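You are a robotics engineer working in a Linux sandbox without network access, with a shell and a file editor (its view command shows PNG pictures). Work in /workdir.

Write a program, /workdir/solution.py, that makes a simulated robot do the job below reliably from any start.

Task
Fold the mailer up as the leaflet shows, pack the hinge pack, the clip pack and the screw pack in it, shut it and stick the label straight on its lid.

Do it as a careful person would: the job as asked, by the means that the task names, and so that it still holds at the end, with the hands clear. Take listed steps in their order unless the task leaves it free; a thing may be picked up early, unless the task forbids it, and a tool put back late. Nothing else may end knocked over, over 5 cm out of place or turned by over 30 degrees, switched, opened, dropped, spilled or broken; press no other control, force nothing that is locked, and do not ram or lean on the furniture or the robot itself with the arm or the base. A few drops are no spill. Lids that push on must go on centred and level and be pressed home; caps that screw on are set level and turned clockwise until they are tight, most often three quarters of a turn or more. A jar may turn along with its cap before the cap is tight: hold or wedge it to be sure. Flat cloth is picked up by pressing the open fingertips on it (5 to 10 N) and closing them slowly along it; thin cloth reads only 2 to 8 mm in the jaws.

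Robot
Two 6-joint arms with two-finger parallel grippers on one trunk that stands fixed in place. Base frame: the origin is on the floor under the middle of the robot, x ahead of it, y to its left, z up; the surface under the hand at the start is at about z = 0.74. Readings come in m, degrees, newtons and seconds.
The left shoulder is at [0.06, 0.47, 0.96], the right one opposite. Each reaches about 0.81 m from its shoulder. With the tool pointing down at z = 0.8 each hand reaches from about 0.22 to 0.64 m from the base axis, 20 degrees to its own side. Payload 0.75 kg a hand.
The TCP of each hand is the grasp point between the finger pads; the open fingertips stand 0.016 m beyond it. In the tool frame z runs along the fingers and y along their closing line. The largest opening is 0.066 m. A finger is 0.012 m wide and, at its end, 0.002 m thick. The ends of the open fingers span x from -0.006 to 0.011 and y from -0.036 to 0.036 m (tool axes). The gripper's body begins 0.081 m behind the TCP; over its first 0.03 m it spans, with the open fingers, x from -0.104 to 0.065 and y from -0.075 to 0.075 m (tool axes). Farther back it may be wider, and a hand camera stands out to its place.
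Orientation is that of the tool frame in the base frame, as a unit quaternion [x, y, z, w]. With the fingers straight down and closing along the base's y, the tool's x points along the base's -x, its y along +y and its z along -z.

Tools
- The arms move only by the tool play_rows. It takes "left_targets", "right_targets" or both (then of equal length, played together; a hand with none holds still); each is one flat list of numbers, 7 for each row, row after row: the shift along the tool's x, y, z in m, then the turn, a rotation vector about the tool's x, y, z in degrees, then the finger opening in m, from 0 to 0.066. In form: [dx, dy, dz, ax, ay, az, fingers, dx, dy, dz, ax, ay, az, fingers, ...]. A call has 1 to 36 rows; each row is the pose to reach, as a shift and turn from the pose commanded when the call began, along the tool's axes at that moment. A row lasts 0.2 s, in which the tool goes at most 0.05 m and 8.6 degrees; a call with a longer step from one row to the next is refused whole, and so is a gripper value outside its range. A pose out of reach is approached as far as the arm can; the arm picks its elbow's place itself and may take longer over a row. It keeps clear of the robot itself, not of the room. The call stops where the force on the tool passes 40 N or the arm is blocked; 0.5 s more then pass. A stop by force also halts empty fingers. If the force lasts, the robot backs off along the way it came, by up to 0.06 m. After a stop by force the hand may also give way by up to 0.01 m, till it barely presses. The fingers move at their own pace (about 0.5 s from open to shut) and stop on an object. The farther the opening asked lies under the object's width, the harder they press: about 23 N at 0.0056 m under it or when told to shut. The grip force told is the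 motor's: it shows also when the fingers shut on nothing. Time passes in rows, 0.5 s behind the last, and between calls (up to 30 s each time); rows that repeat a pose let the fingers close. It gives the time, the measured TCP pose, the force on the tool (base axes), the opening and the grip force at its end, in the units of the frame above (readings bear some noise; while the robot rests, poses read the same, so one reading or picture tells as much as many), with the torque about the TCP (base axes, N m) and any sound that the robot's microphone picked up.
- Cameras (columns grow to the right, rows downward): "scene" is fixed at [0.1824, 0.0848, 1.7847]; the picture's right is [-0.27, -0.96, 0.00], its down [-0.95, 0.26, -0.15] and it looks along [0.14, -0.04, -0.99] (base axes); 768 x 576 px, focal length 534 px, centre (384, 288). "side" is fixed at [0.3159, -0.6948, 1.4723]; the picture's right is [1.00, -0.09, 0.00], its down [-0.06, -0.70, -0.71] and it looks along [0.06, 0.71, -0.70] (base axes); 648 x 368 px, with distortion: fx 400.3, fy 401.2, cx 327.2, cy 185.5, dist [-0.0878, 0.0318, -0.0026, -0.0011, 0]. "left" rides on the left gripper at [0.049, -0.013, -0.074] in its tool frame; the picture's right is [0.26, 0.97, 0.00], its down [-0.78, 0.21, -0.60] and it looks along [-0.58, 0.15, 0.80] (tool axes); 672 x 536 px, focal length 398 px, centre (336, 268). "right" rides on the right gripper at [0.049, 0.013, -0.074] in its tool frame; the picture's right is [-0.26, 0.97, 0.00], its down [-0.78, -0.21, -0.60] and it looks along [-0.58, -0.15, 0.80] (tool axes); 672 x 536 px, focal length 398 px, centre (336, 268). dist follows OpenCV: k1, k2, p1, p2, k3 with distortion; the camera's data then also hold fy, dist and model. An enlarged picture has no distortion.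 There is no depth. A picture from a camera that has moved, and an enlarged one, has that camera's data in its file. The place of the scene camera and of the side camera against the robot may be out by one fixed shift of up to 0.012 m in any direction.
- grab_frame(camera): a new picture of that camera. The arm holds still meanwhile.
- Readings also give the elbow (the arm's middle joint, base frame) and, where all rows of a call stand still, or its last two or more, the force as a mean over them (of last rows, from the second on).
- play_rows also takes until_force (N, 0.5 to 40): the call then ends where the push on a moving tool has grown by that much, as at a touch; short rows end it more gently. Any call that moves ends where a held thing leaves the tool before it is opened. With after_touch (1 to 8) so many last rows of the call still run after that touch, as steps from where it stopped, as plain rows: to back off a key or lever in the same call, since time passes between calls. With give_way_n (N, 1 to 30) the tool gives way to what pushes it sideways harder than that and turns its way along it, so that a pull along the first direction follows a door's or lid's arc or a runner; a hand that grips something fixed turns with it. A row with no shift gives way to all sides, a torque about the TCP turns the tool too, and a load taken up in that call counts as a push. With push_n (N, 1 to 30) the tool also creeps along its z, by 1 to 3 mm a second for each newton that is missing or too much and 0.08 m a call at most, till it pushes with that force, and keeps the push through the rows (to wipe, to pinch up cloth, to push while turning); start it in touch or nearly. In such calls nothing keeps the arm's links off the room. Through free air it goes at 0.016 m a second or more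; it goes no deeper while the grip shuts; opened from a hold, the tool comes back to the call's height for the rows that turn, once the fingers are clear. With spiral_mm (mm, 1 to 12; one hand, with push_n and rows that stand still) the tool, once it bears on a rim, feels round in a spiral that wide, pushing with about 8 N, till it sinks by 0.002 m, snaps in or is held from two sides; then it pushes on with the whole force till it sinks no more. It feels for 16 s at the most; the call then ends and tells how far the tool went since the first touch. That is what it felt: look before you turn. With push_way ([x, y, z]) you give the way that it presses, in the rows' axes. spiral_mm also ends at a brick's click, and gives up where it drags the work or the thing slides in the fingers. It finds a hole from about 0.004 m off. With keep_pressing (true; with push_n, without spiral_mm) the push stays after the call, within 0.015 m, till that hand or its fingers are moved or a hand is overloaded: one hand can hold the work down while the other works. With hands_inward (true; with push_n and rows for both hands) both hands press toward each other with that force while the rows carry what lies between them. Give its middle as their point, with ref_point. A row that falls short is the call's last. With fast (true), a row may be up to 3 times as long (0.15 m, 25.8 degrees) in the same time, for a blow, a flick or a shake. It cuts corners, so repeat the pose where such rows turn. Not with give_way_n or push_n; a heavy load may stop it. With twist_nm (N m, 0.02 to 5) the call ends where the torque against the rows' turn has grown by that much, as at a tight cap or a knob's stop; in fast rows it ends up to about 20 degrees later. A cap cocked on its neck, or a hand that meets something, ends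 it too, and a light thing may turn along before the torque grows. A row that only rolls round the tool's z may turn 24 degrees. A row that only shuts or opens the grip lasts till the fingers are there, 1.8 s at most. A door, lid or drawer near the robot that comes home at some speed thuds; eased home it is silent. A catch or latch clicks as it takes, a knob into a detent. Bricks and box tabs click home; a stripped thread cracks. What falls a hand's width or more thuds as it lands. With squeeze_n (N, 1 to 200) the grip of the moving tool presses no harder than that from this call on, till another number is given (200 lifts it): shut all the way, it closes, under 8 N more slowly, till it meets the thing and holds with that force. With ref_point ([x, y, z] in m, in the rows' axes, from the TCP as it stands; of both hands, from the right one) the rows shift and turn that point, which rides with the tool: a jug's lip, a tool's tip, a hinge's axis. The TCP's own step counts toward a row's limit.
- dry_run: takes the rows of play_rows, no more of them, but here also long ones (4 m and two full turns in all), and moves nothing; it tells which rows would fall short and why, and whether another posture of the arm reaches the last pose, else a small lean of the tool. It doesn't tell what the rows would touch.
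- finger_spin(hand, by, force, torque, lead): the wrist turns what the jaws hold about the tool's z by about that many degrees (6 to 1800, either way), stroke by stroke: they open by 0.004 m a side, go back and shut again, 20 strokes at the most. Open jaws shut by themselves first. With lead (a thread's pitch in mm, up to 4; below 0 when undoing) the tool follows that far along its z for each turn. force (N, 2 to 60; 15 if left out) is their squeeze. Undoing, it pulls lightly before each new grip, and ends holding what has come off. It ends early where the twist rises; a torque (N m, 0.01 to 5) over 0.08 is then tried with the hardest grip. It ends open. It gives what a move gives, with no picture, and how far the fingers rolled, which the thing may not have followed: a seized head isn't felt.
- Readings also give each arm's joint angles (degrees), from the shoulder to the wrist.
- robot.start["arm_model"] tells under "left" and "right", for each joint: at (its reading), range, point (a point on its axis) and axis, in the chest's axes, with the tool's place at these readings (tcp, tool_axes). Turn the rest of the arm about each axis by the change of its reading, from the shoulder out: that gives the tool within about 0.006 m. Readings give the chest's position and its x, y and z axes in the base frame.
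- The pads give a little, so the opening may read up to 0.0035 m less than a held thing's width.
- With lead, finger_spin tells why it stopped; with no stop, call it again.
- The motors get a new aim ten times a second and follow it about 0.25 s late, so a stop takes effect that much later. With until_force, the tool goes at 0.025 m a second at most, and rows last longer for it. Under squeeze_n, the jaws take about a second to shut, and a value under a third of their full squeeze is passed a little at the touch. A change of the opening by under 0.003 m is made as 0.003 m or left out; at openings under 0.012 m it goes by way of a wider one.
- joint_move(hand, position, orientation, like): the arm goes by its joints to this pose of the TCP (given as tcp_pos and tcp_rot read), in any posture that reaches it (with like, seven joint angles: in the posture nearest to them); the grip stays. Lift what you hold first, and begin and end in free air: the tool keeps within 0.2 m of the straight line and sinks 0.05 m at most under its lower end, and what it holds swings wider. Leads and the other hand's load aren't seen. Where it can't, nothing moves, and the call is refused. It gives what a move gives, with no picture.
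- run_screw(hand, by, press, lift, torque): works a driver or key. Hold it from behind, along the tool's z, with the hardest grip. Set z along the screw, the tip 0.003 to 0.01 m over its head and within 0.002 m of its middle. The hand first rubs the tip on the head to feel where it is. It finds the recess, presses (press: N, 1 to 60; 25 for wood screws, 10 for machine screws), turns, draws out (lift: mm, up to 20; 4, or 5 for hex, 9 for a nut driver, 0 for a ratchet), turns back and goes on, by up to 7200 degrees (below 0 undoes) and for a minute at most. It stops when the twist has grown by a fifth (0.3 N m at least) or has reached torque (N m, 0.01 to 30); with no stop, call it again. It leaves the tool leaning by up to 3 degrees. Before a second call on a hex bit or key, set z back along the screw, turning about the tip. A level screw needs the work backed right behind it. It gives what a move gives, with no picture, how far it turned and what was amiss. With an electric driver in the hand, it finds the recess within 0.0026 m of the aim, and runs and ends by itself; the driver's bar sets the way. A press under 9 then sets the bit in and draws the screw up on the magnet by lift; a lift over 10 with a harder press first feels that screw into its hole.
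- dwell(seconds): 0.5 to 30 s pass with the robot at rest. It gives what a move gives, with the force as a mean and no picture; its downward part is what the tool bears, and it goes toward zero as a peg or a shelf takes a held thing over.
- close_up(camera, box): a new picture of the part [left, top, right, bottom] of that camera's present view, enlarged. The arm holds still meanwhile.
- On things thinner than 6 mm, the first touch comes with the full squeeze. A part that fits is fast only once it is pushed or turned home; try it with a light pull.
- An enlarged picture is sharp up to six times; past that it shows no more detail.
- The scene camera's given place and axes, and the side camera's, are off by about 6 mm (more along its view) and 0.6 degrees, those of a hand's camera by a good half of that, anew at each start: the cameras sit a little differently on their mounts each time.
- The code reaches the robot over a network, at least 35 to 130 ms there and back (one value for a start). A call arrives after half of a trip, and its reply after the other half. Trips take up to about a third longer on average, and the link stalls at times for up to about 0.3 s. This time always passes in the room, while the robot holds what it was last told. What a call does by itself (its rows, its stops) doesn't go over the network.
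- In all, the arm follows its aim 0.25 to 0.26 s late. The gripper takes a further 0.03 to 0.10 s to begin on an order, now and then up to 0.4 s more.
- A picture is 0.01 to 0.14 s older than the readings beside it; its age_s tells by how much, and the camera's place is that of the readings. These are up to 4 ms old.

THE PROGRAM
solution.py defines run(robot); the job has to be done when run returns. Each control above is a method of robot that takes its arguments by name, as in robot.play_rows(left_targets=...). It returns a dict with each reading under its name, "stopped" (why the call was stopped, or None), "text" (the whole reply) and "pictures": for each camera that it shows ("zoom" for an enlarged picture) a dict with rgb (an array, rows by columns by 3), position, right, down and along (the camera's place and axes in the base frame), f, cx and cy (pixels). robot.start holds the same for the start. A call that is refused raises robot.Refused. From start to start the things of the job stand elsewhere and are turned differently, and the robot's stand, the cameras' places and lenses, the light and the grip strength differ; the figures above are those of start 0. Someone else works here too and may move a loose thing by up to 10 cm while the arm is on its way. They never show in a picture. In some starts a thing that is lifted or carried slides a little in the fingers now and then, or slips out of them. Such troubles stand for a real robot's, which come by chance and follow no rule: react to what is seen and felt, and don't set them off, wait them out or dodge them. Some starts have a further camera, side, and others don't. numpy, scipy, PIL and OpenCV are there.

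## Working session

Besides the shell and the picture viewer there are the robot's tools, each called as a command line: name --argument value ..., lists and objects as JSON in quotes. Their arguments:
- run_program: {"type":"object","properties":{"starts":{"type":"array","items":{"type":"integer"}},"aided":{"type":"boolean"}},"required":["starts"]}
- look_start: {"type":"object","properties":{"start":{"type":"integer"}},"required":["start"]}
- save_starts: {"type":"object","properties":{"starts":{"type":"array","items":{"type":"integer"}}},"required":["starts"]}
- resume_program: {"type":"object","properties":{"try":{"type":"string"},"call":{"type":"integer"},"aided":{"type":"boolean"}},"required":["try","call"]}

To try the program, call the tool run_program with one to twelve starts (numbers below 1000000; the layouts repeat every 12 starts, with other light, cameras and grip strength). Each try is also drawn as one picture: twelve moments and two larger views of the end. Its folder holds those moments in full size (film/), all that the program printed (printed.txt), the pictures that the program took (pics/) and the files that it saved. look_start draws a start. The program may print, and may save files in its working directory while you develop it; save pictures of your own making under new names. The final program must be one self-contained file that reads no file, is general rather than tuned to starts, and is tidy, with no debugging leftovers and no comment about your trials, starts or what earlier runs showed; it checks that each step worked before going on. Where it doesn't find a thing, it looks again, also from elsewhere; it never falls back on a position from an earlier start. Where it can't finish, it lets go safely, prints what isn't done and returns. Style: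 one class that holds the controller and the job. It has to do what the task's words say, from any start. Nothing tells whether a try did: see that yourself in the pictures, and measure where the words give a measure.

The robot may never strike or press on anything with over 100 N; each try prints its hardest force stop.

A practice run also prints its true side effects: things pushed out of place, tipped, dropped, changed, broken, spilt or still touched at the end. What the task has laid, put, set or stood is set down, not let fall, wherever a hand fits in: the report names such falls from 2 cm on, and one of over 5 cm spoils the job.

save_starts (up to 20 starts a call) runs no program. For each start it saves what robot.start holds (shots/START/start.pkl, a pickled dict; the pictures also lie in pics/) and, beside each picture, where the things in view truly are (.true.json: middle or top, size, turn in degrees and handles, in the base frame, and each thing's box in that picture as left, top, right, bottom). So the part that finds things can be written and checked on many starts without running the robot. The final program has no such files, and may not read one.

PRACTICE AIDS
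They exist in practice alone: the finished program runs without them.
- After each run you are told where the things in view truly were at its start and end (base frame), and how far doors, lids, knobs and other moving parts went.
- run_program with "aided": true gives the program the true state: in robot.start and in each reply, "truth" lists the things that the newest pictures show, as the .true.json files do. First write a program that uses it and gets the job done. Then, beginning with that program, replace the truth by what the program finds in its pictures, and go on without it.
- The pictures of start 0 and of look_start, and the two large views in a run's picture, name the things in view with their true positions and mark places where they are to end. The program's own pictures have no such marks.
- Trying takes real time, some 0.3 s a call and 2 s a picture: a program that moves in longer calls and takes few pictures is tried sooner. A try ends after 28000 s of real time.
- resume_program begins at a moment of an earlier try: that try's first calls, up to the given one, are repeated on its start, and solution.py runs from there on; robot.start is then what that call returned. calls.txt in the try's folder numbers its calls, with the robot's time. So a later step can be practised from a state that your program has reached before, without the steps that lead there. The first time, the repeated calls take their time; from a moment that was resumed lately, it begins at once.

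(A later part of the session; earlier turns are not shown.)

```bash
cd /workdir && cat src/a_head.py src/b_ctl.py
```

```text
"""Fold a roll-end mailer, pack three packs in it, shut it and label it."""
import cv2
import numpy as np
from scipy.ndimage import map_coordinates
from scipy.optimize import least_squares
from scipy.spatial.transform import Rotation

A = np.array
HANDS = ("left", "right")
SIDE = {"left": -1, "right": 1}     # the end of the mailer (sign of its x) that a hand serves
OTHER = {"left": "right", "right": "left"}

# Lengths are in mm and angles in degrees. The mailer's frame has its origin on the table
# under the middle of the floor, x along the long side and y towards the lid.
TABLE = 740.0
TIP = A([1.5, 0, 16])               # middle of the finger ends, in the tool frame
JOINT_MIN = A([-175, -104, 2, -175, -105, -175.0])
JOINT_MAX = A([175, 70, 178, 175, 126, 175.0])
STIFFNESS = A([43, 265, 227, 10.4, 37, 10.4])   # N m per radian
# A finger: half its width and its thickness at the end, and the slopes of its four faces.
FINGER = (4.92, 2.02, 0.09, 0.425, 0.35, 0.2)
# The outermost corners of a hand, from its fingertips.
HAND_HULL = A([[0, 35, 0], [0, -35, 0], [20, 76, -97], [20, -76, -97], [-35, 76, -97], [-35, -76, -97],
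               [64, 20, -80], [64, -20, -80], [-115, 22, -135], [-115, -22, -135]])
# Azimuth, pitch, roll and place of the right hand for calibration; the left hand mirrors them.
SURVEY = [(230, 80, 0, 160, 130, 70), (120, 60, -120, 100, 100, 120), (110, 40, 30, 100, -20, 150),
          (200, 50, 90, 180, -80, 120), (230, 50, 120, -40, -40, 150), (180, 40, -150, 120, 140, 150),
          (130, 60, 60, -60, -80, 120)]
HOME = A([338, -15.0])              # where the middle of the mailer's floor is brought
# Places on the right half of the blank's edge that a fingertip can push, with their outward direction.
PUSH_SPOTS = [(188, 50, 90), (188, -50, -90), (212.7, 0, 0), (145, 78, 0), (145, -78, 0), (60, -109, -90),
              (132.7, 172, 0), (82, 231, 0), (35, 260.5, 90), (112, 197.5, 71), (132, -98.6, -61),
              (85, -109, -90)]


def turn(axis, angle):
    c, s = np.cos(np.radians(angle)), np.sin(np.radians(angle))
    return A({"x": [[1, 0, 0], [0, c, -s], [0, s, c]], "y": [[c, 0, s], [0, 1, 0], [-s, 0, c]],
              "z": [[c, -s, 0], [s, c, 0], [0, 0, 1]]}[axis])


def rotation(vector):
    return Rotation.from_rotvec(vector, degrees=True).as_matrix()


def rotvec(matrix):
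    return Rotation.from_matrix(matrix).as_rotvec(degrees=True)


def norm(v):
    return np.linalg.norm(v, axis=-1)


def wrap(angle, period=360):
    return (angle + period / 2) % period - period / 2


def chain(hand, q):
    """Joint axes, joint points, fingertip place and tool axes for six joint angles."""
    m = SIDE[hand]
    shoulder = A([60, -470.0 * m, 960])
    r0 = turn("z", m * q[0])
    r1 = r0 @ turn("y", q[1])
    r2 = r1 @ turn("y", q[2])
    r3 = r2 @ turn("z", m * q[3])
    tool = r3 @ turn("y", q[4]) @ turn("z", m * q[5])
    elbow = shoulder + r1 @ A([60, 0, 300.0])
    wrist = elbow + 300 * r2[:, 2]
    axes = A([[0, 0, m], r0[:, 1], r0[:, 1], m * r2[:, 2], r3[:, 1], m * tool[:, 2]])
    return axes, A([shoulder, shoulder, elbow, wrist, wrist, wrist]), wrist + tool @ (TIP + [0, 0, 200]), tool


def forward(hand, q):
    return chain(hand, q)[2:]


def inverse(hand, place, tool, near):
    """The joint angles nearest to `near` that put the fingertips there, or None."""
    m = SIDE[hand]
    w = place - tool @ (TIP + [0, 0, 200]) - [60, -470.0 * m, 960]
    upper, out = np.hypot(60, 300), np.hypot(w[0], w[1])
    c = (w @ w - upper ** 2 - 300 ** 2) / (600 * upper)
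    if abs(c) > 1:
        return None
    bend, kink = np.arccos(c), np.arctan2(60, 300)
    lean = np.arctan2(out, w[2]) - np.arctan2(300 * np.sin(bend), upper + 300 * np.cos(bend))
    q0, q1, q2 = np.degrees([np.arctan2(w[1], w[0]), lean - kink, bend + kink])
    r = (turn("z", q0) @ turn("y", q1 + q2)).T @ tool
    found = []
    for s in (1, -1):
        q3, q4, q5 = np.degrees([np.arctan2(s * r[1, 2], s * r[0, 2]), s * np.arccos(np.clip(r[2, 2], -1, 1)),
                                 np.arctan2(s * r[2, 1], -s * r[2, 0])])
        q = A([m * q0, q1, q2, m * q3, q4, m * q5])
        if (q >= JOINT_MIN).all() and (q <= JOINT_MAX).all():
            found.append(q)
    return min(found, key=lambda q: abs(q - near).sum(), default=None)


def yielding(hand, q, force):
    """Per joint: how far it yields to gravity and to the tool's push, and its friction band."""
    axes, points, tip, tool = chain(hand, q)
    shoulder, elbow, wrist = points[1:4]
    masses = [(1, 0.8, shoulder + 0.7 * (elbow - shoulder)), (2, 0.55, elbow + 0.6 * (wrist - elbow)),
              (4, 0.15, wrist + 45 * tool[:, 2]), (5, 0.59, wrist + tool @ A([-27, 0, 111]))]
    load = np.zeros(6)
    for last, mass, centre in masses:
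        load[:last + 1] += (axes * np.cross(centre - points, [0, 0, -0.00981 * mass])).sum(1)[:last + 1]
    push = (axes * np.cross(tip - points, force / 1000)).sum(1)
    sag = A([0, 0.42, -0.1, 0, 0, 0]) + A([0, 0.133, 0.15, 1, 0.5, 0]) * load
    band = A([0.33, 0.08, 0.1, 0.25, 0.2, 0.5]) + A([0, 0.098, 0.15, 0, 0, 0]) * abs(load)
    return sag - np.degrees(push / STIFFNESS), band


def pointing(azimuth, pitch, roll=0):
    """Tool axes that point at that azimuth and so far below level; at roll 0 the jaws close level."""
    return turn("z", azimuth) @ turn("y", 90 + pitch) @ turn("z", roll)


def posed(hand, place, azimuth, pitch, roll=0):
    """A place and tool axes given for the right hand, mirrored if it is the left one."""
    m = SIDE[hand]
    return A(place, float) * [m, 1, 1], pointing(90 + m * (azimuth - 90), pitch, m * roll)


# The die-cut blank: half its outline, and the slots in its floor.
HALF = [(0, -98), (6, -99.5), (10, -104), (11.5, -109), (95.5, -109), (95.5, -107.3), (119.5, -105.5),
        (145, -91.5), (145, -60.5), (140.5, -56.5), (98, -56.5), (98, -54), (104, -55.3), (153.3, -55.3),
        (153.3, -51.8), (160.5, -51.5), (212.7, -48.5), (212.7, -39), (215.7, -36.5), (215.7, -20),
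        (212.7, -17.5), (212.7, 17.5), (215.7, 20), (215.7, 36.5), (212.7, 39), (212.7, 48.5), (160.5, 51.5),
        (153.3, 51.8), (153.3, 55.3), (104, 55.3), (98, 54), (98, 56.5), (140.5, 56.5), (145, 60.5), (145, 91.5),
        (119.5, 105.5), (95.5, 107.3), (95.5, 109), (87.5, 109), (87.5, 111), (99, 114), (108, 120.5),
        (116.5, 130), (126, 143), (132.7, 155), (132.7, 190.5), (87.5, 206), (87.5, 213), (82, 213), (82, 238),
        (80.5, 246), (75.5, 253.5), (68.5, 258.5), (60, 260.5), (0, 260.5)]
OUTLINE = A(HALF + [(-x, y) for x, y in HALF[-2:0:-1]])
SLOTS = [A([(x - 2.2, y - 11), (x - 2.2, y + 11), (x + 2.2, y + 11), (x + 2.2, y - 11)])
         for x in (-91.3, 91.3) for y in (-28, 28)]


# The panels of the right half: parent, a point of the crease, the way outward from it, and the outline.
SHAPES = {
    "floor": (None, (0, 0), (0, 0), [(98, -54), (98, 54)]),
    "front": ("floor", (0, -54), (0, -1), [(0, -98), (6, -99.5), (11.5, -109), (95.5, -109), (95.5, -54)]),
    "back": ("floor", (0, 54), (0, 1), [(95.5, 54), (95.5, 109)]),
    "lid": ("back", (0, 109), (0, 1), [(87.5, 109), (87.5, 213)]),
    "tuck": ("lid", (0, 213), (0, 1), [(82, 213), (82, 238), (80.5, 246), (75.5, 253.5), (68.5, 258.5), (60, 260.5)]),
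    "front ear": ("front", (95.5, 0), (1, 0), [(95.5, -107.3), (119.5, -105.5), (145, -91.5), (145, -60.5),
                                               (140.5, -56.5), (95.5, -56.5)]),
    "back ear": ("back", (95.5, 0), (1, 0), [(95.5, 56.5), (140.5, 56.5), (145, 60.5), (145, 91.5), (119.5, 105.5),
                                             (95.5, 107.3)]),
    "wing": ("lid", (87.5, 0), (1, 0), [(87.5, 111), (99, 114), (108, 120.5), (116.5, 130), (126, 143), (132.7, 155),
                                        (132.7, 190.5), (87.5, 206)]),
    "outer": ("floor", (98, 0), (1, 0), [(98, -55), (153.3, -55.3), (153.3, 55.3), (98, 55)]),
    "top": ("outer", (153.3, 0), (1, 0), [(153.3, -51.8), (160.3, -51.5), (160.3, 51.5), (153.3, 51.8)]),
    "inner": ("top", (160.3, 0), (1, 0), [(160.3, -51.5), (212.7, -48.5), (212.7, 48.5), (160.3, 51.5)]),
}


def panels(folds):
    """Axes, shift and flat outline of each panel for these crease angles; side panels go by (name, side)."""
    found = {}
    for name, (parent, point, outward, outline) in SHAPES.items():
        for side in ((-1, 1) if outward[0] else (0,)):
            key, flip = ((name, side), [side, 1]) if side else (name, [1, 1])
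            shape = A(outline) * flip if side else np.vstack([outline, A(outline)[::-1] * [-1, 1]])
            axes, shift = found.get(parent, found.get((parent, side), (np.eye(3), np.zeros(3))))[:2]
            hinge = np.r_[A(point) * flip, 1.5]
            fold = rotation(folds.get(key, 0) * np.cross(np.r_[A(outward) * flip, 0], [0, 0, 1]))
            found[key] = (axes @ fold, shift + axes @ (hinge - fold @ hinge), shape)
    return found


def spot(folds, panel, x, y, z=1.5):
    """Where a point of the flat blank comes to lie."""
    axes, shift, _ = panels(folds)[panel]
    return axes @ [x, y, z] + shift


def blank_edges():
    """Points on the blank's plain edges, their outward normals, and which of them belong to slots."""
    points, normals, slot = [], [], []
    for k, polygon in enumerate([OUTLINE] + SLOTS):
        for a, b in zip(polygon, np.roll(polygon, -1, 0)):
            length, (x, y) = norm(b - a), abs(a + b) / 2
            if length < 8 or x > 214 or (97 < x < 146 and 53 < y < 58):
                continue
            t = (b - a) / length
            for u in np.linspace(2, length - 2, max(2, int(length / 4))):
                points.append([*(a + t * u), 3])
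                normals.append([t[1], -t[0], 0])
                slot.append(k > 0)
    return A(points), A(normals), A(slot)


EDGE, EDGE_OUT, EDGE_SLOT = blank_edges()


class View:
    """A picture with its pinhole camera: axes (right, down, along as columns) and place."""

    def __init__(self, picture):
        self.rgb = picture["rgb"]
        self.f, self.centre = picture["f"], A([picture["cx"], picture["cy"]])
        u, _, v = np.linalg.svd(np.c_[picture["right"], picture["down"], picture["along"]])
        self.axes, self.place = u @ v, 1000 * A(picture["position"], float)
        self.soft = cv2.GaussianBlur(self.rgb.astype(np.float32), (0, 0), 0.7)

    def pixel(self, points):
        q = (points - self.place) @ self.axes
        return self.centre + self.f * q[..., :2] / np.maximum(q[..., 2:], 1.0)

    def point(self, pixels, height):
        """Where the rays through these pixels meet a level plane."""
        ray = np.concatenate([(pixels - self.centre) / self.f, np.ones_like(pixels[..., :1])], -1) @ self.axes.T
        return self.place + ray * (height - self.place[2]) / ray[..., 2:]

    def holds(self, pixels, margin=4):
        return ((pixels > margin) & (pixels < A(self.rgb.shape[1::-1]) - margin)).all(-1)

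    def edges(self, image, points, along, outward, reach, hidden=None):
        """Seeks the sharpest fall of `image` across each edge point, within `reach` pixels.

        Gives the pixels found, the edge normals in the picture and the size of the fall."""
        at = self.pixel(points)
        t = self.pixel(points + along) - at
        n = np.c_[t[:, 1], -t[:, 0]] / (norm(t)[:, None] + 1e-9)
        n *= np.sign(((self.pixel(points + outward) - at) * n).sum(1))[:, None]
        steps = np.arange(-reach - 2, reach + 2.01, 0.5)
        where = (at[:, None] + n[:, None] * steps[:, None] - 0.5).transpose(2, 0, 1)[::-1]
        value = map_coordinates(image, where, order=1, mode="nearest")
        fall, steps = value[:, :-4] - value[:, 4:], steps[2:-2]
        if hidden is not None:
            fall *= map_coordinates(hidden, where, order=0, mode="nearest")[:, 2:-2] == 0
        j = np.argmax(fall[:, 1:-1] * (1 - 0.3 * (steps[1:-1] / (reach + 1)) ** 2), 1) + 1
        before, peak, after = (fall[np.arange(len(j)), j + k] for k in (-1, 0, 1))
        shift = steps[j] + 0.5 * np.clip((before - after) / (2 * (before - 2 * peak + after) - 1e-9), -1, 1)
        return at + n * shift[:, None], n, peak * (self.holds(at) & (abs(shift) < reach))


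class Trouble(Exception):
    """A step could not be done."""


class Job:
    # ------------------------------------------------------------------ the arms
    def __init__(self, robot):
        self.robot, self.now = robot, robot.start
        self.table = TABLE
        self.origin, self.yaw = A([350, 0, TABLE]), -90.0       # the mailer's frame
        self.zero = {h: np.zeros(6) for h in HANDS}             # true less read joint angles
        self.mount = {h: np.zeros(6) for h in HANDS}            # true less told place of a hand camera
        self.scene_fix = np.zeros(6)
        self.lift = {h: 0.0 for h in HANDS}                     # true less reckoned height of the tips
        self.grip = {h: 66.0 for h in HANDS}
        self.sent, self.goal, self.way, self.trim, self.push = {}, {}, {}, {}, {}
        for h in HANDS:
            self.rest(h)
        self.scene = View(robot.start["pictures"]["scene"])

    def call(self, name, **arguments):
        reply = getattr(self.robot, name)(**arguments)
        if "left_tcp_pos" in reply:
            self.now = reply
        return reply

    def reading(self, h):
        tool = Rotation.from_quat(self.now[h + "_tcp_rot"]).as_matrix()
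        return 1000 * A(self.now[h + "_tcp_pos"]) + tool @ TIP, tool

    def joints(self, h):
        """The joint angles as read, refined by the finer reading of the tool's pose."""
        coarse = np.delete(A(self.now[h + "_joint angles"], float), 2)
        fine = inverse(h, *self.reading(h), coarse)
        return fine if fine is not None and abs(fine - coarse).max() < 1 else coarse

    def opening(self, h):
        return 1000 * self.now[h + "_opening"]

    def rest(self, h):
        """Takes the arm's present pose as its command, as the robot does after a stop."""
        self.sent[h], self.goal[h] = self.reading(h), self.joints(h)
        self.way[h], self.trim[h], self.push[h] = np.zeros(6), np.zeros(6), np.zeros(3)

    def world(self, place):
        return self.origin + A(place, float) @ turn("z", self.yaw).T

    def local(self, place):
        return (A(place, float) - self.origin) @ turn("z", self.yaw)

    def pose_at(self, h, q):
        place, tool = forward(h, q + self.zero[h])
        return self.local(place + [0, 0, self.lift[h]]), turn("z", -self.yaw) @ tool

    def pose(self, h):
        """Where the fingertips truly are, in the mailer's frame."""
        return self.pose_at(h, self.joints(h))

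    def aim(self, h):
        return self.pose_at(h, self.goal[h])

    def lag(self, h):
        return self.pose(h)[0] - self.aim(h)[0]

    def solve(self, h, place, tool, near=(40, 30, 90, 0, 60, 0)):
        q = inverse(h, self.world(place) - [0, 0, self.lift[h]], turn("z", self.yaw) @ tool, A(near) + self.zero[h])
        return None if q is None else q - self.zero[h]

    def easy(self, h, place, tool):
        """Whether a pose lies well within reach, with the wrist bent enough to be steered."""
        q = self.solve(h, place, tool)
        return q is not None and q[2] > 28 and abs(q[4]) > 24

    def path(self, h, stops, step=30, swing=6.5):
        """Rows (joints, opening, push) through stops of (place, tool axes, opening, push); None keeps one."""
        q, rows = self.goal[h], []
        last = [*self.aim(h), self.grip[h], self.push[h]]
        for stop in stops:
            stop = list(stop) + [None] * 4
            new = [a if b is None else A(b, float) for a, b in zip(last, stop)]
            spin = rotvec(last[1].T @ new[1])
            n = int(np.ceil(max(1, norm(new[0] - last[0]) / step, norm(spin) / swing, norm(new[3] - last[3]) / 4) - 1e-3))
            for u in np.arange(1, n + 1) / n:
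                place = last[0] + u * (new[0] - last[0])
                q = self.solve(h, place, last[1] @ rotation(u * spin), q)
                if q is None:
                    raise Trouble(f"the {h} hand cannot reach {np.round(self.world(place))}")
                rows.append((q, float(new[2]), last[3] + u * (new[3] - last[3])))
            last = new
        return rows

    def sweep(self, h, place, tool, grip=None):
        """Rows that take the arm by its joints to a pose, for moves through free air."""
        q0, q1 = self.goal[h], self.solve(h, place, tool)
        if q1 is None:
            raise Trouble(f"the {h} hand cannot reach {np.round(self.world(place))}")
        u = np.linspace(0, 1, 21)
        places, tools = zip(*(forward(h, q0 + k * (q1 - q0)) for k in u))
        pace = max(norm(np.diff(places, axis=0)).max() / 75,
                   max(norm(rotvec(a.T @ b)) for a, b in zip(tools, tools[1:])) / 18)
        n = int(np.ceil(20 * pace)) + 1
        u = np.r_[0.5, np.arange(1.5, n - 1), n - 1] / (n - 1) if n > 1 else [1]
        return [(q0 + k * (q1 - q0), self.grip[h] if grip is None else grip, np.zeros(3)) for k in u]

    def play(self, plans, ways=None, **options):
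        """Plays rows for one hand or both, with each joint's sag and friction made up for."""
        count = max(map(len, plans.values()))
        for first in range(0, count, 36):
            targets = {}
            for h, plan in plans.items():
                origin, axes = self.sent[h]
                origin, targets[h + "_targets"] = origin - axes @ TIP, []
                for k in range(first, min(first + 36, count)):
                    q, self.grip[h], self.push[h] = plan[min(k, len(plan) - 1)]
                    self.way[h] = ways[h] if ways else np.clip(self.way[h] + (q - self.goal[h]) / 0.1, -1, 1)
                    self.goal[h] = q
                    sag, band = yielding(h, q, turn("z", self.yaw) @ self.push[h])
                    place, tool = self.sent[h] = forward(h, q - sag + band * self.way[h] + self.trim[h])
                    shift = (place - tool @ TIP - origin) @ axes / 1000
                    targets[h + "_targets"] += [*map(float, shift), *map(float, rotvec(axes.T @ tool)),
                                                float(np.clip(self.grip[h] / 1000, 0, 0.066))]
            reply = self.call("play_rows", **targets, **options)
            if reply["stopped"] or max(norm(self.lag(h)) for h in plans) > 35:
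                for h in plans:
                    self.rest(h)
                return False
        return True

    def go(self, h, *stops, step=30, swing=6.5, **options):
        return self.play({h: self.path(h, stops, step, swing)}, **options)

    def fly(self, **poses):
        """Takes hands through free air to (place, tool axes[, opening])."""
        for h in poses:
            self.trim[h] = np.zeros(6)
        if not self.play({h: self.sweep(h, *pose) for h, pose in poses.items()}, fast=True):
            raise Trouble("a hand met something on its way")

    def settle(self, *hands, within=0.8, tries=4):
        """Trims the command of hands in free air till they stand where they should."""
        for _ in range(tries):
            plans, ways = {}, {}
            for h in (h for h in hands if norm(self.lag(h)) > within):
                error = self.goal[h] - self.joints(h)
                error *= abs(error) > [0.04, 0.04, 0.05, 0.1, 0.1, 0.3]
                back = (error != 0) & (error * self.way[h] <= 0)
                self.trim[h] = self.trim[h] + np.clip(np.where(back, 0.5, 1) * error, -1, 1)
                plans[h], ways[h] = [(self.goal[h], self.grip[h], self.push[h])], np.where(back, np.sign(error), self.way[h])
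            if not plans:
                break
            self.play(plans, ways)

    def park(self, *hands):
        """Takes hands up and aside, out of the scene camera's way."""
        self.fly(**{h: (self.local([300, -400 * SIDE[h], self.table + 230]),
                        pointing(55 * SIDE[h] - self.yaw, 75)) for h in hands})
```

```bash
cd /workdir && cat src/c_cal.py src/d_place.py src/dev.py
```

```text
    # ------------------------------------------------------------------ cameras and calibration
    def scene_view(self, middle=None, width=None):
        """A picture of the scene camera; with a middle (base frame), enlarged to that width there."""
        if middle is None:
            view = View(self.call("grab_frame", camera="scene")["pictures"]["scene"])
        else:
            size = A(self.scene.rgb.shape[1::-1])
            half = size / 2 * min(1, width * self.scene.f / norm(middle - self.scene.place) / size[0])
            at = np.clip(self.scene.pixel(middle), half, size - half)
            box = [int(v) for v in (*(at - half), *(at + half))]
            view = View(self.call("close_up", camera="scene", box=box)["pictures"]["zoom"])
        view.told = view.place, view.axes
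        view.place, view.axes = view.place + self.scene_fix[:3], rotation(self.scene_fix[3:]) @ view.axes
        return view

    def hand_view(self, h):
        view = View(self.call("grab_frame", camera=h)["pictures"][h])
        place, tool = self.reading(h)
        view.hand, view.joints = h, self.joints(h)
        view.seat = (view.place - place) @ tool, tool.T @ view.axes
        return self.seat(view, self.zero[h], self.mount[h])

    @staticmethod
    def seat(view, zero, mount):
        """Puts a hand camera where it truly is; without joint offsets, in the frame of its fingertips."""
        place, tool = (np.zeros(3), np.eye(3)) if zero is None else forward(view.hand, view.joints + zero)
        view.place, view.axes = place + tool @ (view.seat[0] + mount[:3]), tool @ rotation(mount[3:]) @ view.seat[1]
        return view

    def plan_view(self, view, height, pitch=3.0):
        """The picture as a map of a level plane; gives it with the base coordinates of its pixels."""
        grid = np.stack([*np.meshgrid(np.arange(100, 800, pitch), np.arange(-600, 650, pitch), indexing="ij")], -1)
        at = view.pixel(np.dstack([grid, np.full(grid.shape[:2], height)])).astype(np.float32) - 0.5
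        return cv2.remap(view.soft, at[..., 0], at[..., 1], cv2.INTER_LINEAR), grid

    @staticmethod
    def cardness(rgb):
        """From 0 to 1: how much a colour looks like brown card."""
        r, g, b = np.moveaxis(rgb, -1, 0)
        warmth, hue = (r - b) / (r + b + 10), (g - b) / (np.maximum(r - b, 0) + 3)
        return np.clip((warmth - 0.07) / 0.08, 0, 1) * (warmth < 0.62) * (hue > 0.25) * (hue < 1.0)

    def seek_blank(self):
        """Finds the flat blank anywhere on the table; gives its frame as (x, y, yaw)."""
        colours, grid = self.plan_view(self.scene_view(), self.table + 3, 4.0)
        card = cv2.copyMakeBorder(self.cardness(colours).astype(np.float32) - 0.5, *[72] * 4, cv2.BORDER_CONSTANT, value=-0.5)
        best = (-1,)
        for yaw in range(0, 360, 3):
            shape = np.zeros((145, 145), np.uint8)
            corners = (OUTLINE @ turn("z", yaw)[:2, :2].T / 4 + 72)[:, ::-1]
            cv2.fillPoly(shape, [np.round(corners * 16).astype(np.int32)], 1, shift=4)
            pattern = 2.0 * shape - cv2.dilate(shape, np.ones((9, 9), np.uint8))
            _, score, _, (j, i) = cv2.minMaxLoc(cv2.matchTemplate(card, pattern.astype(np.float32), cv2.TM_CCORR))
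            best = max(best, (2 * score / abs(pattern).sum(), *grid[i, j], yaw))
        if best[0] < 0.55:
            raise Trouble("the blank is not to be seen")
        return A(best[1:])

    def blank_marks(self, view, frame, table, reach, hidden=None):
        """Edge points of the flat blank as a picture shows them: which, at what pixel, normal and weight."""
        axes = turn("z", frame[2])
        points, outward = EDGE @ axes.T + [frame[0], frame[1], table], EDGE_OUT @ axes.T
        brown = view.soft[..., 0] - view.soft[..., 2]
        at, normal, fall = view.edges(brown, points, np.cross([0, 0, 1], outward), outward, reach, hidden)
        good = (fall > 0.25 * np.percentile(brown, 85)) & ((points - view.place) @ view.axes[:, 2] > 20)
        good &= ~EDGE_SLOT | (reach <= 8)
        facing = ((view.place - points) * outward).sum(1) / norm(view.place - points) > 0.15
        return good, at[good], normal[good], np.where(facing, 0.3, 1.0)[good]

    @staticmethod
    def blank_misfit(view, frame, table, marks):
        good, at, normal, weight = marks
        points = EDGE[good] @ turn("z", frame[2]).T + [frame[0], frame[1], table]
        return weight * ((view.pixel(points) - at) * normal).sum(1)

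    def find_blank(self):
        """Sets the mailer's frame from the scene camera's view of the flat blank; gives that view."""
        frame = self.seek_blank()
        view = self.scene_view(A([*frame[:2], self.table]) + turn("z", frame[2]) @ [0, 50, 0], 660)
        for reach in (16, 8, 4, 3):
            marks = self.blank_marks(view, frame, self.table, reach)
            frame = least_squares(lambda x: self.blank_misfit(view, x, self.table, marks), frame,
                                  loss="cauchy", f_scale=reach / 6).x
        self.origin, self.yaw = A([*frame[:2], self.table]), wrap(frame[2])
        return view

    @staticmethod
    def finger_points(opening, back):
        """Corners of both fingers so far behind their ends: [finger, inner or outer, -x or +x side]."""
        half, thick, slope_in, slope_out, slope_low, slope_high = FINGER
        back = A(back, float)[:, None, None, None]
        x = A([-half, half]) + back * A([-slope_low, slope_high])
        y = A([-1, 1])[:, None, None] * (opening / 2 + A([[0], [thick]]) + back * A([[slope_in], [slope_out]]))
        return np.stack(np.broadcast_arrays(x, y, -back), -1)

    def finger_edges(self, opening):
        """Points, directions and outward ways of the fingers' outline as their own camera sees it."""
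        c = self.finger_points(opening, np.r_[0, np.linspace(3, 28, 12)])
        points, along, outward = [], [], []
        for k in (0, 1):
            for line, out in ((c[1:, k, 1, 1], c[1:, k, 1, 1] - c[1:, k, 0, 0]),
                              (c[1:, k, 0, 0], c[1:, k, 0, 0] - c[1:, k, 1, 1]),
                              (np.linspace(*c[0, k, 0], 12)[2:-2], A([[0, 1 - 2 * k, 1.0]] * 8))):
                points += [line]
                along += [np.gradient(line, axis=0)]
                outward += [0.1 * out]
        return map(np.vstack, (points, along, outward))

    def finger_mask(self, view, margin):
        """The part of a hand camera's picture that its open fingers hide."""
        mask = np.zeros(view.rgb.shape[:2], np.uint8)
        self.seat(view, None, self.mount[view.hand])
        corners = self.finger_points(66, [0, 55])
        for k in (0, 1):
            hull = cv2.convexHull(view.pixel(corners[:, k].reshape(-1, 3)).clip(-9999, 9999).astype(np.int32))
            cv2.fillConvexPoly(mask, hull, 1)
        self.seat(view, self.zero[view.hand], self.mount[view.hand])
        return cv2.dilate(mask, np.ones((2 * margin + 1,) * 2, np.uint8))

    def finger_marks(self, views, reach):
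        view = self.seat(views[0], None, self.mount[views[0].hand])
        dark = -np.mean([v.soft[..., 0] for v in views], 0)
        at, normal, fall = view.edges(dark, *self.finger_edges(66), reach)
        return at, normal * (fall > 8)[:, None]

    def finger_misfit(self, view, mount, marks):
        points = next(self.finger_edges(66))
        return ((self.seat(view, None, mount).pixel(points) - marks[0]) * marks[1]).sum(1)

    def survey(self):
        """Pictures of the blank by both hand cameras."""
        views = []
        for h in HANDS:
            for pose in SURVEY:
                place, tool = posed(h, pose[3:], *pose[:3])
                self.fly(**{h: (self.local([*HOME, TABLE] + turn("z", -90) @ place), turn("z", -90 - self.yaw) @ tool, 66)})
                self.call("dwell", seconds=0.5)
                views.append(self.hand_view(h))
            self.park(h)
        return views

    def calibrate(self, views):
        """Fits joint offsets, camera mounts and the blank's frame to the hand cameras' pictures."""
        own = {h: [v for v in views if v.hand == h] for h in HANDS}
        spread = A([1, 0.7, 0.7, 3, 3, 4, 4, 4, 4, 1, 1, 1] * 2 + [12, 12, 1, 1.5])
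        prior = np.r_[np.zeros(24), self.origin[:2], self.yaw, TABLE]
        x = np.r_[self.zero["left"], np.zeros(6), self.zero["right"], prior[18:]]
        for h in HANDS:
            for reach in (30, 15, 6, 3):
                marks = self.finger_marks(own[h], reach)
                self.mount[h] = least_squares(lambda m: np.r_[self.finger_misfit(own[h][0], m, marks), m / spread[6:12]],
                                              self.mount[h], loss="cauchy", f_scale=max(1, reach / 6)).x
        x[6:12], x[18:24] = self.mount["left"], self.mount["right"]
        hidden = {h: self.finger_mask(own[h][0], 7) for h in HANDS}
        fingers = {h: self.finger_marks(own[h], 3) for h in HANDS}

        def seated(x, view):
            k = 12 * HANDS.index(view.hand)
            return self.seat(view, x[k:k + 6], x[k + 6:k + 12])

        def misfit(x):
            return np.concatenate([self.blank_misfit(seated(x, v), x[24:27], x[27], m) for v, m in zip(views, marks)]
                                  + [3 * self.finger_misfit(own[h][0], x[k:k + 6], fingers[h]) for h, k in zip(HANDS, (6, 18))])

        for reach in (60, 40, 24, 14, 8, 5, 4):
            marks = [self.blank_marks(seated(x, v), x[24:27], x[27], reach, hidden[v.hand]) for v in views]
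            scale = max(reach / 5, 1)
            for _ in range(4):
                error = misfit(x)
                slope = A([(misfit(x + 0.01 * e) - error) / 0.01 for e in np.eye(len(x))]).T
                weight = 1 / (1 + (error / scale) ** 2) / (4 * scale) ** 2
                x = x - np.linalg.solve(slope.T * weight @ slope + np.diag(spread ** -2.0),
                                        slope.T @ (weight * error) + (x - prior) / spread ** 2)
        self.zero, self.mount = {"left": x[:6], "right": x[12:18]}, {"left": x[6:12], "right": x[18:24]}
        self.table, self.origin, self.yaw = x[27], x[[24, 25, 27]], wrap(x[26])
        self.fit_error = [abs(self.blank_misfit(seated(x, v), x[24:27], x[27], m)) for v, m in zip(views, marks)]
        self.finger_fit = fingers
        return all(sum((e < 2).sum() for e, v in zip(self.fit_error, views) if v.hand == h) > 400 for h in HANDS)

    def fix_scene(self, view):
        """Shifts and turns the scene camera so that it sees the blank where the hands do."""
        frame, (place, axes), x = [*self.origin[:2], self.yaw], view.told, self.scene_fix

        def misfit(x):
            view.place, view.axes = place + x[:3], rotation(x[3:]) @ axes
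            return np.r_[self.blank_misfit(view, frame, self.table, marks), 4 * x / [8, 8, 9, 0.5, 0.5, 0.5]]

        for reach in (45, 20, 8, 4, 3):
            marks = self.blank_marks(view, frame, self.table, reach)
            x = least_squares(misfit, x, loss="soft_l1", f_scale=max(1, reach / 6)).x
            misfit(x)
        self.scene_fix = x


    # ------------------------------------------------------------------ placing the blank
    def press(self, force=14, **poses):
        """Comes down on (place, tool axes[, opening]) and keeps pressing there."""
        self.fly(**{h: (p[0] + [0, 0, 30], p[1], p[2] if len(p) > 2 else 0) for h, p in poses.items()})
        self.play({h: self.path(h, [(p[0] + [0, 0, 5],), (p[0],), (None, None, None, [0, 0, -force])], 13)
                   for h, p in poses.items()})
        for _ in range(5):
            sunk = {h: self.lag(h)[2] for h in poses if self.lag(h)[2] < -1.5}
            if not sunk:
                return
            self.play({h: self.path(h, [(self.aim(h)[0] + [0, 0, depth],)]) for h, depth in sunk.items()})
        raise Trouble("a hand finds nothing to press on")

    def release(self, *hands, up=30):
        """Takes the push off and lifts the hands."""
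        self.play({h: self.path(h, [(None, None, None, [0, 0, 0]), (self.aim(h)[0] + [0, 0, up],)], 15) for h in hands})

    def fingertip_for(self, h, track, pitches):
        """The steepest tool axes with which a hand follows these places over the table, or None."""
        if self.world(track)[:, 0].min() < 266:
            return None
        tools = (pointing(55 * SIDE[h] - self.yaw, pitch) for pitch in pitches)
        return next((tool for tool in tools if all(self.easy(h, place, tool) for place in track[::3])), None)

    def swivels(self):
        """Turns of the blank about points of it, the best for bringing it home first."""
        pins = A([complex(x, y) for x in range(-180, 181, 20) for y in range(-80, 241, 20)
                  if cv2.pointPolygonTest(OUTLINE.astype(np.float32), (x, y), True) > 14])
        goal, rest = complex(*self.local([*HOME, self.table])[:2]), wrap(-90 - self.yaw)
        angles = np.r_[np.arange(-60, 61, 2), np.clip(rest, -60, 60)]
        pin, angle = (v.ravel() for v in np.meshgrid(pins, angles[abs(angles) > 0.9]))
        first, second = np.exp(1j * np.radians(angle)), np.exp(1j * np.radians(rest - angle))
        gap = (goal - pin * (1 - first)) / first
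        miss = abs(gap[:, None] - pins * (1 - second[:, None])).min(1)
        cost = miss + 0.25 * abs(angle) + 0.3 * abs(rest - angle) + 0.2 * abs(gap) + 8 * (abs(rest - angle) > 2)
        cost += 0.4 * (min(40, abs(rest)) - angle * np.sign(rest)).clip(0) * (abs(rest) > 40)
        for part in (0.5, 1):
            edge = pin[:, None] + (OUTLINE @ [1, 1j] - pin[:, None]) * np.exp(1j * np.radians(part * angle))[:, None]
            edge = complex(*self.origin[:2]) + edge * np.exp(1j * np.radians(self.yaw))
            cost += np.max([edge.real - 606, 105 - edge.real, -255 - edge.imag, edge.imag - 280], (0, 2)).clip(0)
        return [(A([pin[k].real, pin[k].imag, 0]), angle[k]) for k in np.argsort(cost)[:1500]]

    def plan_swivel(self):
        """The hand that pins the blank with its pose, and the hand that pushes an edge with its track."""
        for pin, angle in self.swivels():
            for x, y, way in sorted(PUSH_SPOTS + [(-x, y, 180 - way) for x, y, way in PUSH_SPOTS],
                                    key=lambda s: -norm(pin[:2] - s[:2])):
                arm, outward = [x, y, 0] - pin, turn("z", way)[:, 0]
                if norm(arm) < 100 or np.sign(angle) * np.cross(outward, arm)[2] < 0.78 * norm(arm):
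                    continue
                steps = np.linspace(0, angle, 2 + int(abs(angle) * norm(arm) / 700))
                track = A([pin + arm + 18 * outward] + [pin + turn("z", u) @ (arm + 3 * outward) for u in steps])
                beside = self.world(track)[:, 1] - self.world(pin)[1]
                pusher = "left" if beside.mean() > 0 else "right"
                if (SIDE[pusher] * beside).max() < -40:
                    tools = (self.fingertip_for(OTHER[pusher], pin[None], (80, 68, 55)),
                             self.fingertip_for(pusher, track, (88, 76, 64)))
                    if all(tool is not None for tool in tools):
                        return OTHER[pusher], (pin + [0, 0, 3], tools[0]), pusher, track, tools[1]
        raise Trouble("the blank is out of reach")

    def swivel(self):
        pinner, pin, pusher, track, tool = self.plan_swivel()
        self.press(5, **{pinner: pin, pusher: (track[0], tool)})
        self.go(pusher, *[(self.aim(pusher)[0] + place - track[0],) for place in (*track[1:], track[-3])], step=12)
        self.release(*HANDS)
        self.park(*HANDS)

    def at_home(self):
        return norm(self.origin[:2] - HOME) < 9 and abs(wrap(self.yaw + 90)) < 3

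    def get_ready(self):
        """Calibrates hands and cameras on the flat blank and brings it before the robot, lid away."""
        self.park(*HANDS)
        self.find_blank()
        for _ in range(5):
            before, at_home = self.world(OUTLINE @ np.eye(2, 3)), self.at_home()
            views = self.survey()
            view = self.find_blank()
            if norm(self.world(OUTLINE @ np.eye(2, 3)) - before).max() > 3:
                continue
            good = self.calibrate(views)
            self.fix_scene(view)
            if good and at_home:
                return
            for _ in range(10):
                if self.at_home():
                    break
                self.swivel()
                self.find_blank()
        raise Trouble("the blank could not be placed and measured")

import pickle, os, time, traceback
np.set_printoptions(precision=2, suppress=True, linewidth=200)
def print(*a):
    with open('log.txt', 'a') as f: f.write(' '.join(map(str, a)) + '\n')
def _enc(o):
    if isinstance(o,View): return {'__view__':{k:v for k,v in vars(o).items() if k!='soft'}}
    if isinstance(o,dict): return {k:_enc(v) for k,v in o.items()}
    if isinstance(o,(list,tuple)): return type(o)(_enc(v) for v in o)
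    return o
def _dec(o):
    if isinstance(o,dict):
        if '__view__' in o:
            v=View.__new__(View); v.__dict__.update(o['__view__']); v.soft=cv2.GaussianBlur(v.rgb.astype(np.float32),(0,0),0.7); return v
        return {k:_dec(v) for k,v in o.items()}
    if isinstance(o,(list,tuple)): return type(o)(_dec(v) for v in o)
    return o
def dump(o,p): pickle.dump(_enc(o),open(p,'wb'))
def undump(p): return _dec(pickle.load(open(p,'rb')))
AB={'left':'L','right':'R','front':'f','back':'b','outer':'o','inner':'i','wall':'w','top':'t','ear':'e'}
class Dev(Job):
    def __init__(s, robot, load=None):
        s.T={}; s.n=0; s.k=0; s.t0=time.time()
        if load:
            s.__dict__.update(undump(load)); s.robot=robot; s.k=0; s.t0=time.time()
        else:
            super().__init__(robot); s.cams=dict(robot.start['pictures'])
            for t in robot.start.get('truth') or []: s.T[t['name']]=dict(t,t=0)
    def call(s,name,**a):
        r=super().call(name,**a); s.n+=1
        for t in r.get('truth') or []: s.T[t['name']]=dict(t,t=s.now['t'])
        if r.get('stopped'): print('STOP',s.n,r['stopped'])
        for l in r.get('text','').split('\n'):
            if name not in ('grab_frame','close_up') and l.strip() and not l.startswith(('t:','left_','right_','left joints','right joints','chest','truth')): print('TEXT',s.n,s.now['t'],l[:200])
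        return r
    def play(s,plans,*a,**k):
        ok=super().play(plans,*a,**k)
        if not ok: print('PLAY FAILED',s.n,list(plans))
        for h,p in plans.items():
            Q=A([r[0] for r in p])
            if abs(Q[:,4]).min()<18 and not k.get('fast'): print('near singular',s.n,h,Q[abs(Q[:,4]).argmin()].round())
        return ok
    def check(s,name):
        d={k:v for k,v in s.__dict__.items() if k!='robot'}; dump(d,f'ck_{name}.pkl'); print(f'== checkpoint {name} call {s.n} t={s.now["t"]}')
    def show(s,tag,*hs):
        for h in hs:
            p,R=s.pose(h); a,Ra=s.aim(h)
            print(f"{tag} t={s.now['t']} {h[0]} p={np.round(p,1)} err={np.round(p-a,1)} rot={np.round(rotvec(R@Ra.T),1)} op={s.opening(h):.1f}")
    def snap(s,name,cams=('scene',),at=(0,30,30),size=420):
        s.k+=1
        for c in cams:
            if c in HANDS: p=s.call('grab_frame',camera=c)['pictures'][c]
            else:
                C=View(s.cams[c]); P=s.world(at); u,v=C.pixel(P); hh,ww=C.rgb.shape[:2]
                w=min(size*C.f/norm(P-C.place)/2,ww/2,hh/2*4/3); h=w*.75; u=np.clip(u,w,ww-w); v=np.clip(v,h,hh-h)
                p=s.call('close_up',camera=c,box=[int(u-w),int(v-h),int(u+w),int(v+h)])['pictures']['zoom']
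            cv2.imwrite(f's{s.k:02d}_{name}_{c}.png',p['rgb'][:,:,::-1])
        s.state(name)
    def state(s,tag=''):
        o=[]
        for n,t in sorted(s.T.items()):
            if 'now' in t and t['t']>=s.now['t']-.01 and abs(t['now'])>.5: o.append(''.join(AB.get(w,w) for w in n.split()[1:])+f"={t['now']:.0f}")
        m=s.T.get('mailer')
        if m: print('  ##',tag,'box',np.round(s.local(A(m['centre'])*1000)),round(wrap(m['yaw']-s.yaw)),'tilt',m['tilt'],'' if m['t']>=s.now['t']-.01 else '(old)',' '.join(o))
def run(robot):
    try: main(robot)
    except Exception: print(traceback.format_exc())
```

```bash
cd /workdir && cat dev/geo.py dev/off.py dev/e7.py dev/calan2.py dev/design_survey.py; ls runs; ls runs/017*
```

```text
exec(open('/workdir/dev/off.py').read())
from scipy.spatial import cKDTree
from functools import lru_cache
def boxpts(x,y,z,d=7):
    g=[np.linspace(a,b,max(2,int(abs(b-a)/d)+1)) for a,b in (x,y,z)]
    P=np.stack(np.meshgrid(*g,indexing='ij'),-1); m=np.ones(P.shape[:3],bool); m[1:-1,1:-1,1:-1]=False
    return P[m]
BODY={'rail':boxpts((-35,20),(-76,76),(-97,-125)),'cam':boxpts((30,64),(-24,24),(-82,-112)),'d405':np.vstack([boxpts((-104,-60),(-22,22),(-97,-150)),boxpts((-115,-30),(-22,22),(-125,-160))]),
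      'body':boxpts((-38,38),(-32,32),(-125,-250),10)}
@lru_cache(None)
def cloud(op):
    c=Job.finger_points(op,np.r_[0,1.5,3:90:3]); c[...,1]=c[...,1].clip(-op/2-36,op/2+36); c[...,0]=c[...,0].clip(-32,20)
    P=[];L=[]
    for k,nm in ((0,'f-'),(1,'f+')):
        for u in (0,.25,.5,.75,1):
            for v in (0,.25,.5,.75,1):
                if u in (0,1) or v in (0,1):
                    p=(c[:,k,0,0]*(1-u)+c[:,k,1,0]*u)*(1-v)+(c[:,k,0,1]*(1-u)+c[:,k,1,1]*u)*v
                    P.append(p); L+=[f'{nm}{-z:.0f}' for z in p[:,2]]
    for n,p in BODY.items(): P.append(p); L+=[n]*len(p)
    return np.vstack(P),A(L)
def polydist(p,poly):
    a=poly; b=np.roll(poly,-1,0); d=b-a; ok=norm(d)>1e-6; a,d,b=a[ok],d[ok],b[ok]
    r=p[:,None]-a; t=((r*d).sum(-1)/(d*d).sum(-1)).clip(0,1); dist=norm(r-t[...,None]*d).min(1)
    cross=((a[:,1]>p[:,None,1])!=(b[:,1]>p[:,None,1]))&(p[:,None,0]<a[:,0]+d[:,0]*(p[:,None,1]-a[:,1])/(d[:,1]+1e-12))
    return np.where(cross.sum(1)%2==1,0,dist)
def nm(k): return k if isinstance(k,str) else k[0].replace(' ear','E')+'LR'[k[1]>0]
def clear(j,h,place,tool,op,folds,skip=6,other=None,lim=14):
    """clearances below lim; finger points within skip of the tip ignored"""
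    P,L=cloud(round(op)); keep=-P[:,2]>=skip; L=L[keep]; P=P[keep]@tool.T+place; out={}
    def note(n,d):
        i=d.argmin()
        if d[i]<lim: out[n]=(round(float(d[i]),1),str(L[i]))
    for k,(ax,sh,poly) in panels(folds).items():
        q=(P-sh)@ax; near=abs(q[:,2]-1.5)<lim+2
        if ax[2,2]>.9999 and abs(sh[2])<.01: continue
        d=np.full(len(P),99.)
        if near.any(): d[near]=np.hypot(polydist(q[near,:2],poly),q[near,2]-1.5)-1.5
        note(nm(k),d)
    note('table',P[:,2]+np.where(np.char.startswith(L,'f'),lim-1,-3))
    W=j.world(P)
    note('stand',np.hypot((W[:,0]-180).clip(0),(W[:,2]-833).clip(0)))
    note('leaflet',(615+(W[:,2]-740)*.45-W[:,0])*.9+(abs(W[:,1])-260).clip(0))
    note('feeder',np.hypot((W[:,1]+290).clip(0),(W[:,2]-818).clip(0)))
    if other is not None:
        Q=cloud(round(other[2]))[0]@other[1].T+other[0]; note('hand',cKDTree(Q).query(P)[0]-15)
    q=j.solve(h,A(place,float),tool)
    if q is None: out['REACH']=(-99,'')
    else:
        m=np.minimum(q-JOINT_MIN,JOINT_MAX-q); m[2]=q[2]-22; 
        if m.min()<8: out['joint']=(round(float(m.min()),1),int(m.argmin()))
        if abs(q[4])<15: out['sing']=(round(abs(q[4])),'')
    return out,q
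def draw(j,hands,folds,eye=(300,-500,400),at=(0,20,50),f=900,size=(520,420)):
    eye=A(eye,float); z=A(at)-eye; z/=norm(z); x=np.cross(z,[0,1e-3,1]); x/=norm(x); R=np.c_[x,np.cross(z,x),z]
    pr=lambda P:(lambda q:(q[:,:2]/q[:,2:]*f+A(size)/2,q[:,2]))((P-eye)@R)
    im=np.full((size[1],size[0],3),235,np.uint8); items=[]
    for k,(ax,sh,poly) in panels(folds).items():
        u,d=pr(np.c_[poly,np.full(len(poly),1.5)]@ax.T+sh); s=.6+.4*abs(ax[:,2]@[.3,-.5,.8])
        items.append((d.mean()+(1e3 if ax[2,2]>.999 else 0),u,(110*s,170*s,220*s)))
    for place,tool,op in hands:
        P,L=cloud(round(op)); G=A([l[:2] for l in L])
        for g in set(G):
            u,d=pr(P[G==g]@tool.T+place); items.append((d.mean(),cv2.convexHull(u.astype(np.float32))[:,0],(90,90,90) if g[0]=='f' else (170,150,150)))
    for d,u,c in sorted(items,key=lambda t:-t[0]):
        u=np.round(u).astype(np.int32); o=im.copy(); cv2.fillPoly(o,[u],c); im=cv2.addWeighted(o,.8,im,.2,0); cv2.polylines(im,[u],True,(0,0,0),1,cv2.LINE_AA)
    return im
def sheet(ims,cols=3,path='/workdir/tmp/a.png'):
    ims=ims+[ims[0]*0]*(-len(ims)%cols); cv2.imwrite(path,np.vstack([np.hstack(ims[i:i+cols]) for i in range(0,len(ims),cols)]))
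J=Job(NoRobot(0)); J.origin=A([335,-20,740.]); J.yaw=-90.
# offline helper: exec the sources
import glob,sys,os,builtins
src=''.join(open(f).read() for f in sorted(glob.glob('/workdir/src/[a-y]_*.py')))+open('/workdir/src/dev.py').read()
exec(compile(src,'solution','exec'),globals())
print=builtins.print
class NoRobot:
    def __init__(s,n): s.start=pickle.load(open(f'/workdir/shots/{n%12}/start.pkl','rb'))
def main(robot):
    j=Dev(robot); fb=j.find_blank; cal=j.calibrate; k=[0]
    def f():
        v=fb(); print('blank',j.origin,round(j.yaw,1)); j.state('scene'); return v
    def c(views):
        k[0]+=1; dump((views,j.origin,j.yaw,j.T),f'views{k[0]}.pkl'); ok=cal(views); j.state('cal')
        print(ok,j.zero,j.table); print([(len(e),round(float(np.median(e)),2)) for e in j.fit_error if len(e)]); return ok
    j.find_blank=f; j.calibrate=c
    j.get_ready(); del j.find_blank,j.calibrate; j.check('cal')
exec(open('/workdir/dev/geo.py').read())
sets=pickle.load(open('tmp/calsets.pkl','rb'))
def fit(S,sx,hard=True,show=False):
    V=[v for s in S for v in s['views']]; sx=A(sx,float)+1e-4; n=len(sx)
    for v in V: v['W']=np.linalg.cholesky(np.linalg.inv(np.linalg.inv(v['info'])*4+np.diag([.15]*3+[.04]*3)**2)).T
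    def f(x,raw=False):
        R=[]
        for i,s in enumerate(S):
            d=x[2*n+4*i:2*n+4+4*i]; fr=d+[*s['true'],740]; F=turn('z',-fr[2])
            if not raw: R.append(d/([.3,.3,.3,.1] if hard else [20,20,2,2]))
            for v in s['views']:
                k=HANDS.index(v['h']); y=x[n*k:n*k+n]; m=y[6:12]+s['mount'][v['h']]; sh=A([60,-470*SIDE[v['h']],960])
                p,T=forward(v['h'],v['q']+y[:6]); B=rotation(y[18:21]); p=sh+B@(p-sh)+y[12:15]+T@y[15:18]; T=B@T@rotation(y[21:24])
                c=F@(p+T@(v['seat'][0]+m[:3])-fr[[0,1,3]]); a=F@T@rotation(m[3:])@v['seat'][1]
                e=np.r_[v['F'].T@(c-v['p']),v['F'].T@rotvec(a@v['a'].T)]; w=v['W']@e; R.append(e if raw else w/(1+(w/3)**2)**.25)
        if raw: return A(R)
        return np.concatenate(R+[x[:2*n]/np.r_[sx,sx]])
    r=least_squares(f,np.zeros(2*n+4*len(S))); x=r.x
    print('  ',S[0]['name'][4:10],'cost %.0f'%r.cost,'rms',np.sqrt((f(x,True)**2).mean(0)),'fr',x[2*n:2*n+4])
    for k in (0,1): print('        ',x[n*k:n*k+n][sx>.001])
    if show: print(np.c_[f(x,True),A([v['q'] for v in V]).round()])
G=[[sets[0],sets[1],sets[6]],[sets[2],sets[3]]]
Z=[3]*6; M=[.6]*3+[.2]*3; O=[0]*3
for name,sx,hard in [('const free',Z+M+O*4,False),('const',Z+M+O*4,True),('shoulder',Z+M+[8]*3+O*3,True),('tool',Z+M+O+[8]*3+O*2,True),('all',Z+M+[8]*6+[2]*6,True)]:
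    print(name)
    for S in G: fit(S,sx,hard)
exec(open('/workdir/dev/geo.py').read())
rng=np.random.default_rng(0)
h='right'; m=1
st=J.robot.start; seat=View(st['pictures'][h]); place,tool=J.reading(h); off=(seat.place-place)@tool; sax=tool.T@seat.axes
J.origin=A([340,-20,740.])
def camjac(q):
    # camera pose (box frame) wrt zero(6), mount(6), frame(4)
    def cam(x):
        p,R=forward(h,q+x[:6]); c=p+R@(off+x[6:9]); a=R@rotation(x[9:12])@sax
        F=turn('z',-(J.yaw+x[14])); return F@(c-J.origin-[x[12],x[13],x[15]]),F@a
    c0,a0=cam(np.zeros(16)); return c0,a0,A([np.r_[(lambda c,a:(c-c0,rotvec(a@a0.T)))(*cam(e*.01))]/.01 for e in np.eye(16)]).T
def tipjac(q):
    def tip(x): return turn('z',-(J.yaw+x[14]))@(forward(h,q+x[:6])[0]-J.origin-[x[12],x[13],x[15]])
    return A([(tip(e*.01)-tip(e*0))/.01 for e in np.eye(16)]).T
C=[]
for k in range(6000):
    az,pi,ro=rng.choice(range(110,231,10)),rng.choice(range(40,91,10)),rng.choice(range(-150,151,30))
    pl=A([rng.choice(range(-80,221,20)),rng.choice(range(-80,161,20)),rng.choice([60,90,120,150])],float); R=pointing(az,pi,ro); q=J.solve(h,pl,R)
    if q is None or q[2]<38 or abs(q[4])<25 or (np.minimum(q-JOINT_MIN,JOINT_MAX-q)<15).any() or abs(q[3])>100: continue
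    H=J.world(pl+HAND_HULL@R.T)
    if H[:,0].max()>575 or H[:,2].min()<795 or H[2:,2].min()<865 or H[:,0].min()<150 or H[:2,1].min()<-240: continue
    c,a,Jc=camjac(q); seat.place,seat.axes=c,a; at=seat.pixel(EDGE)
    ok=seat.holds(at,50)&((at[:,1]<170)|(abs(at[:,0]-330)<110))&((EDGE-c)@a[:,2]>30)&~EDGE_SLOT
    if ok.sum()<110: continue
    t=seat.pixel(EDGE+np.cross([0,0,1],EDGE_OUT))-at; n=np.c_[t[:,1],-t[:,0]]/norm(t)[:,None]; G=[]
    for e in np.eye(6)*.01:
        seat.place,seat.axes=c+e[:3],rotation(e[3:])@a; G.append(((seat.pixel(EDGE)-at)*n).sum(1)[ok]/.01)
    G=A(G).T; cov=np.linalg.inv(G.T@G/3**2+1e-6*np.eye(6))+np.diag([.6]*3+[.15]*3)**2
    C.append(((az,pi,ro,*pl),q,Jc.T@np.linalg.inv(cov)@Jc,ok.sum()))
print(len(C))
W=[]
for pl,az,pi,ro in [((135,175,0),180,70,90),((70,120,40),205,40,0),((40,0,10),190,65,0),((-40,-50,0),90,75,90),((215,60,0),180,70,90),((95,60,50),180,85,90),((85,20,3),150,48,0),((0,60,180),180,60,0),((0,60,55),180,75,0),((95,20,30),135,85,90)]:
    for r in (ro,-ro):
        q=J.solve(h,A(pl,float),pointing(az,pi,r))
        if q is not None and abs(q[5])<150: W.append(tipjac(q))
W=np.vstack(W)
I0=np.diag(A([1,.7,.7,3,3,4,.6,.6,.6,.3,.3,.3,12,12,1,1.5])**-2.)
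cost=lambda I:np.sqrt(np.trace(W@np.linalg.inv(I)@W.T)/len(W)*3)
for N in (5,7,9):
    S=[]
    for it in range(3*N):
        if len(S)==N: S.pop(0)
        I=I0+sum(C[i][2] for i in S); S.append(min(range(len(C)),key=lambda i:cost(I+C[i][2])))
    I=I0+sum(C[i][2] for i in S); print(N,cost(I),np.sqrt(np.diag(np.linalg.inv(I))))
    if N==7:
        for i in sorted(S,key=lambda i:C[i][1][5]): print([int(v) for v in C[i][0]],C[i][1].round(),C[i][3])
002_start2
003_start0
004_start11
005_start11
006_start11
007_start11
008_start11
009_start11
010_start11
011_start2
011_start5
011_start7
012_start0
012_start2
012_start5
012_start7
013_start0
013_start2
013_start4
013_start5
014_start0
014_start5
015_start0
016_start0
016_start5
017_start0
017_start4
017_start5
runs/017_start0:
calls.txt
film
film.png
log.txt
pics
printed.txt
solution.py
views1.pkl
views2.pkl

runs/017_start4:
calls.txt
film
film.png
log.txt
pics
printed.txt
solution.py
views1.pkl
views2.pkl

runs/017_start5:
calls.txt
film
film.png
log.txt
pics
printed.txt
solution.py
```

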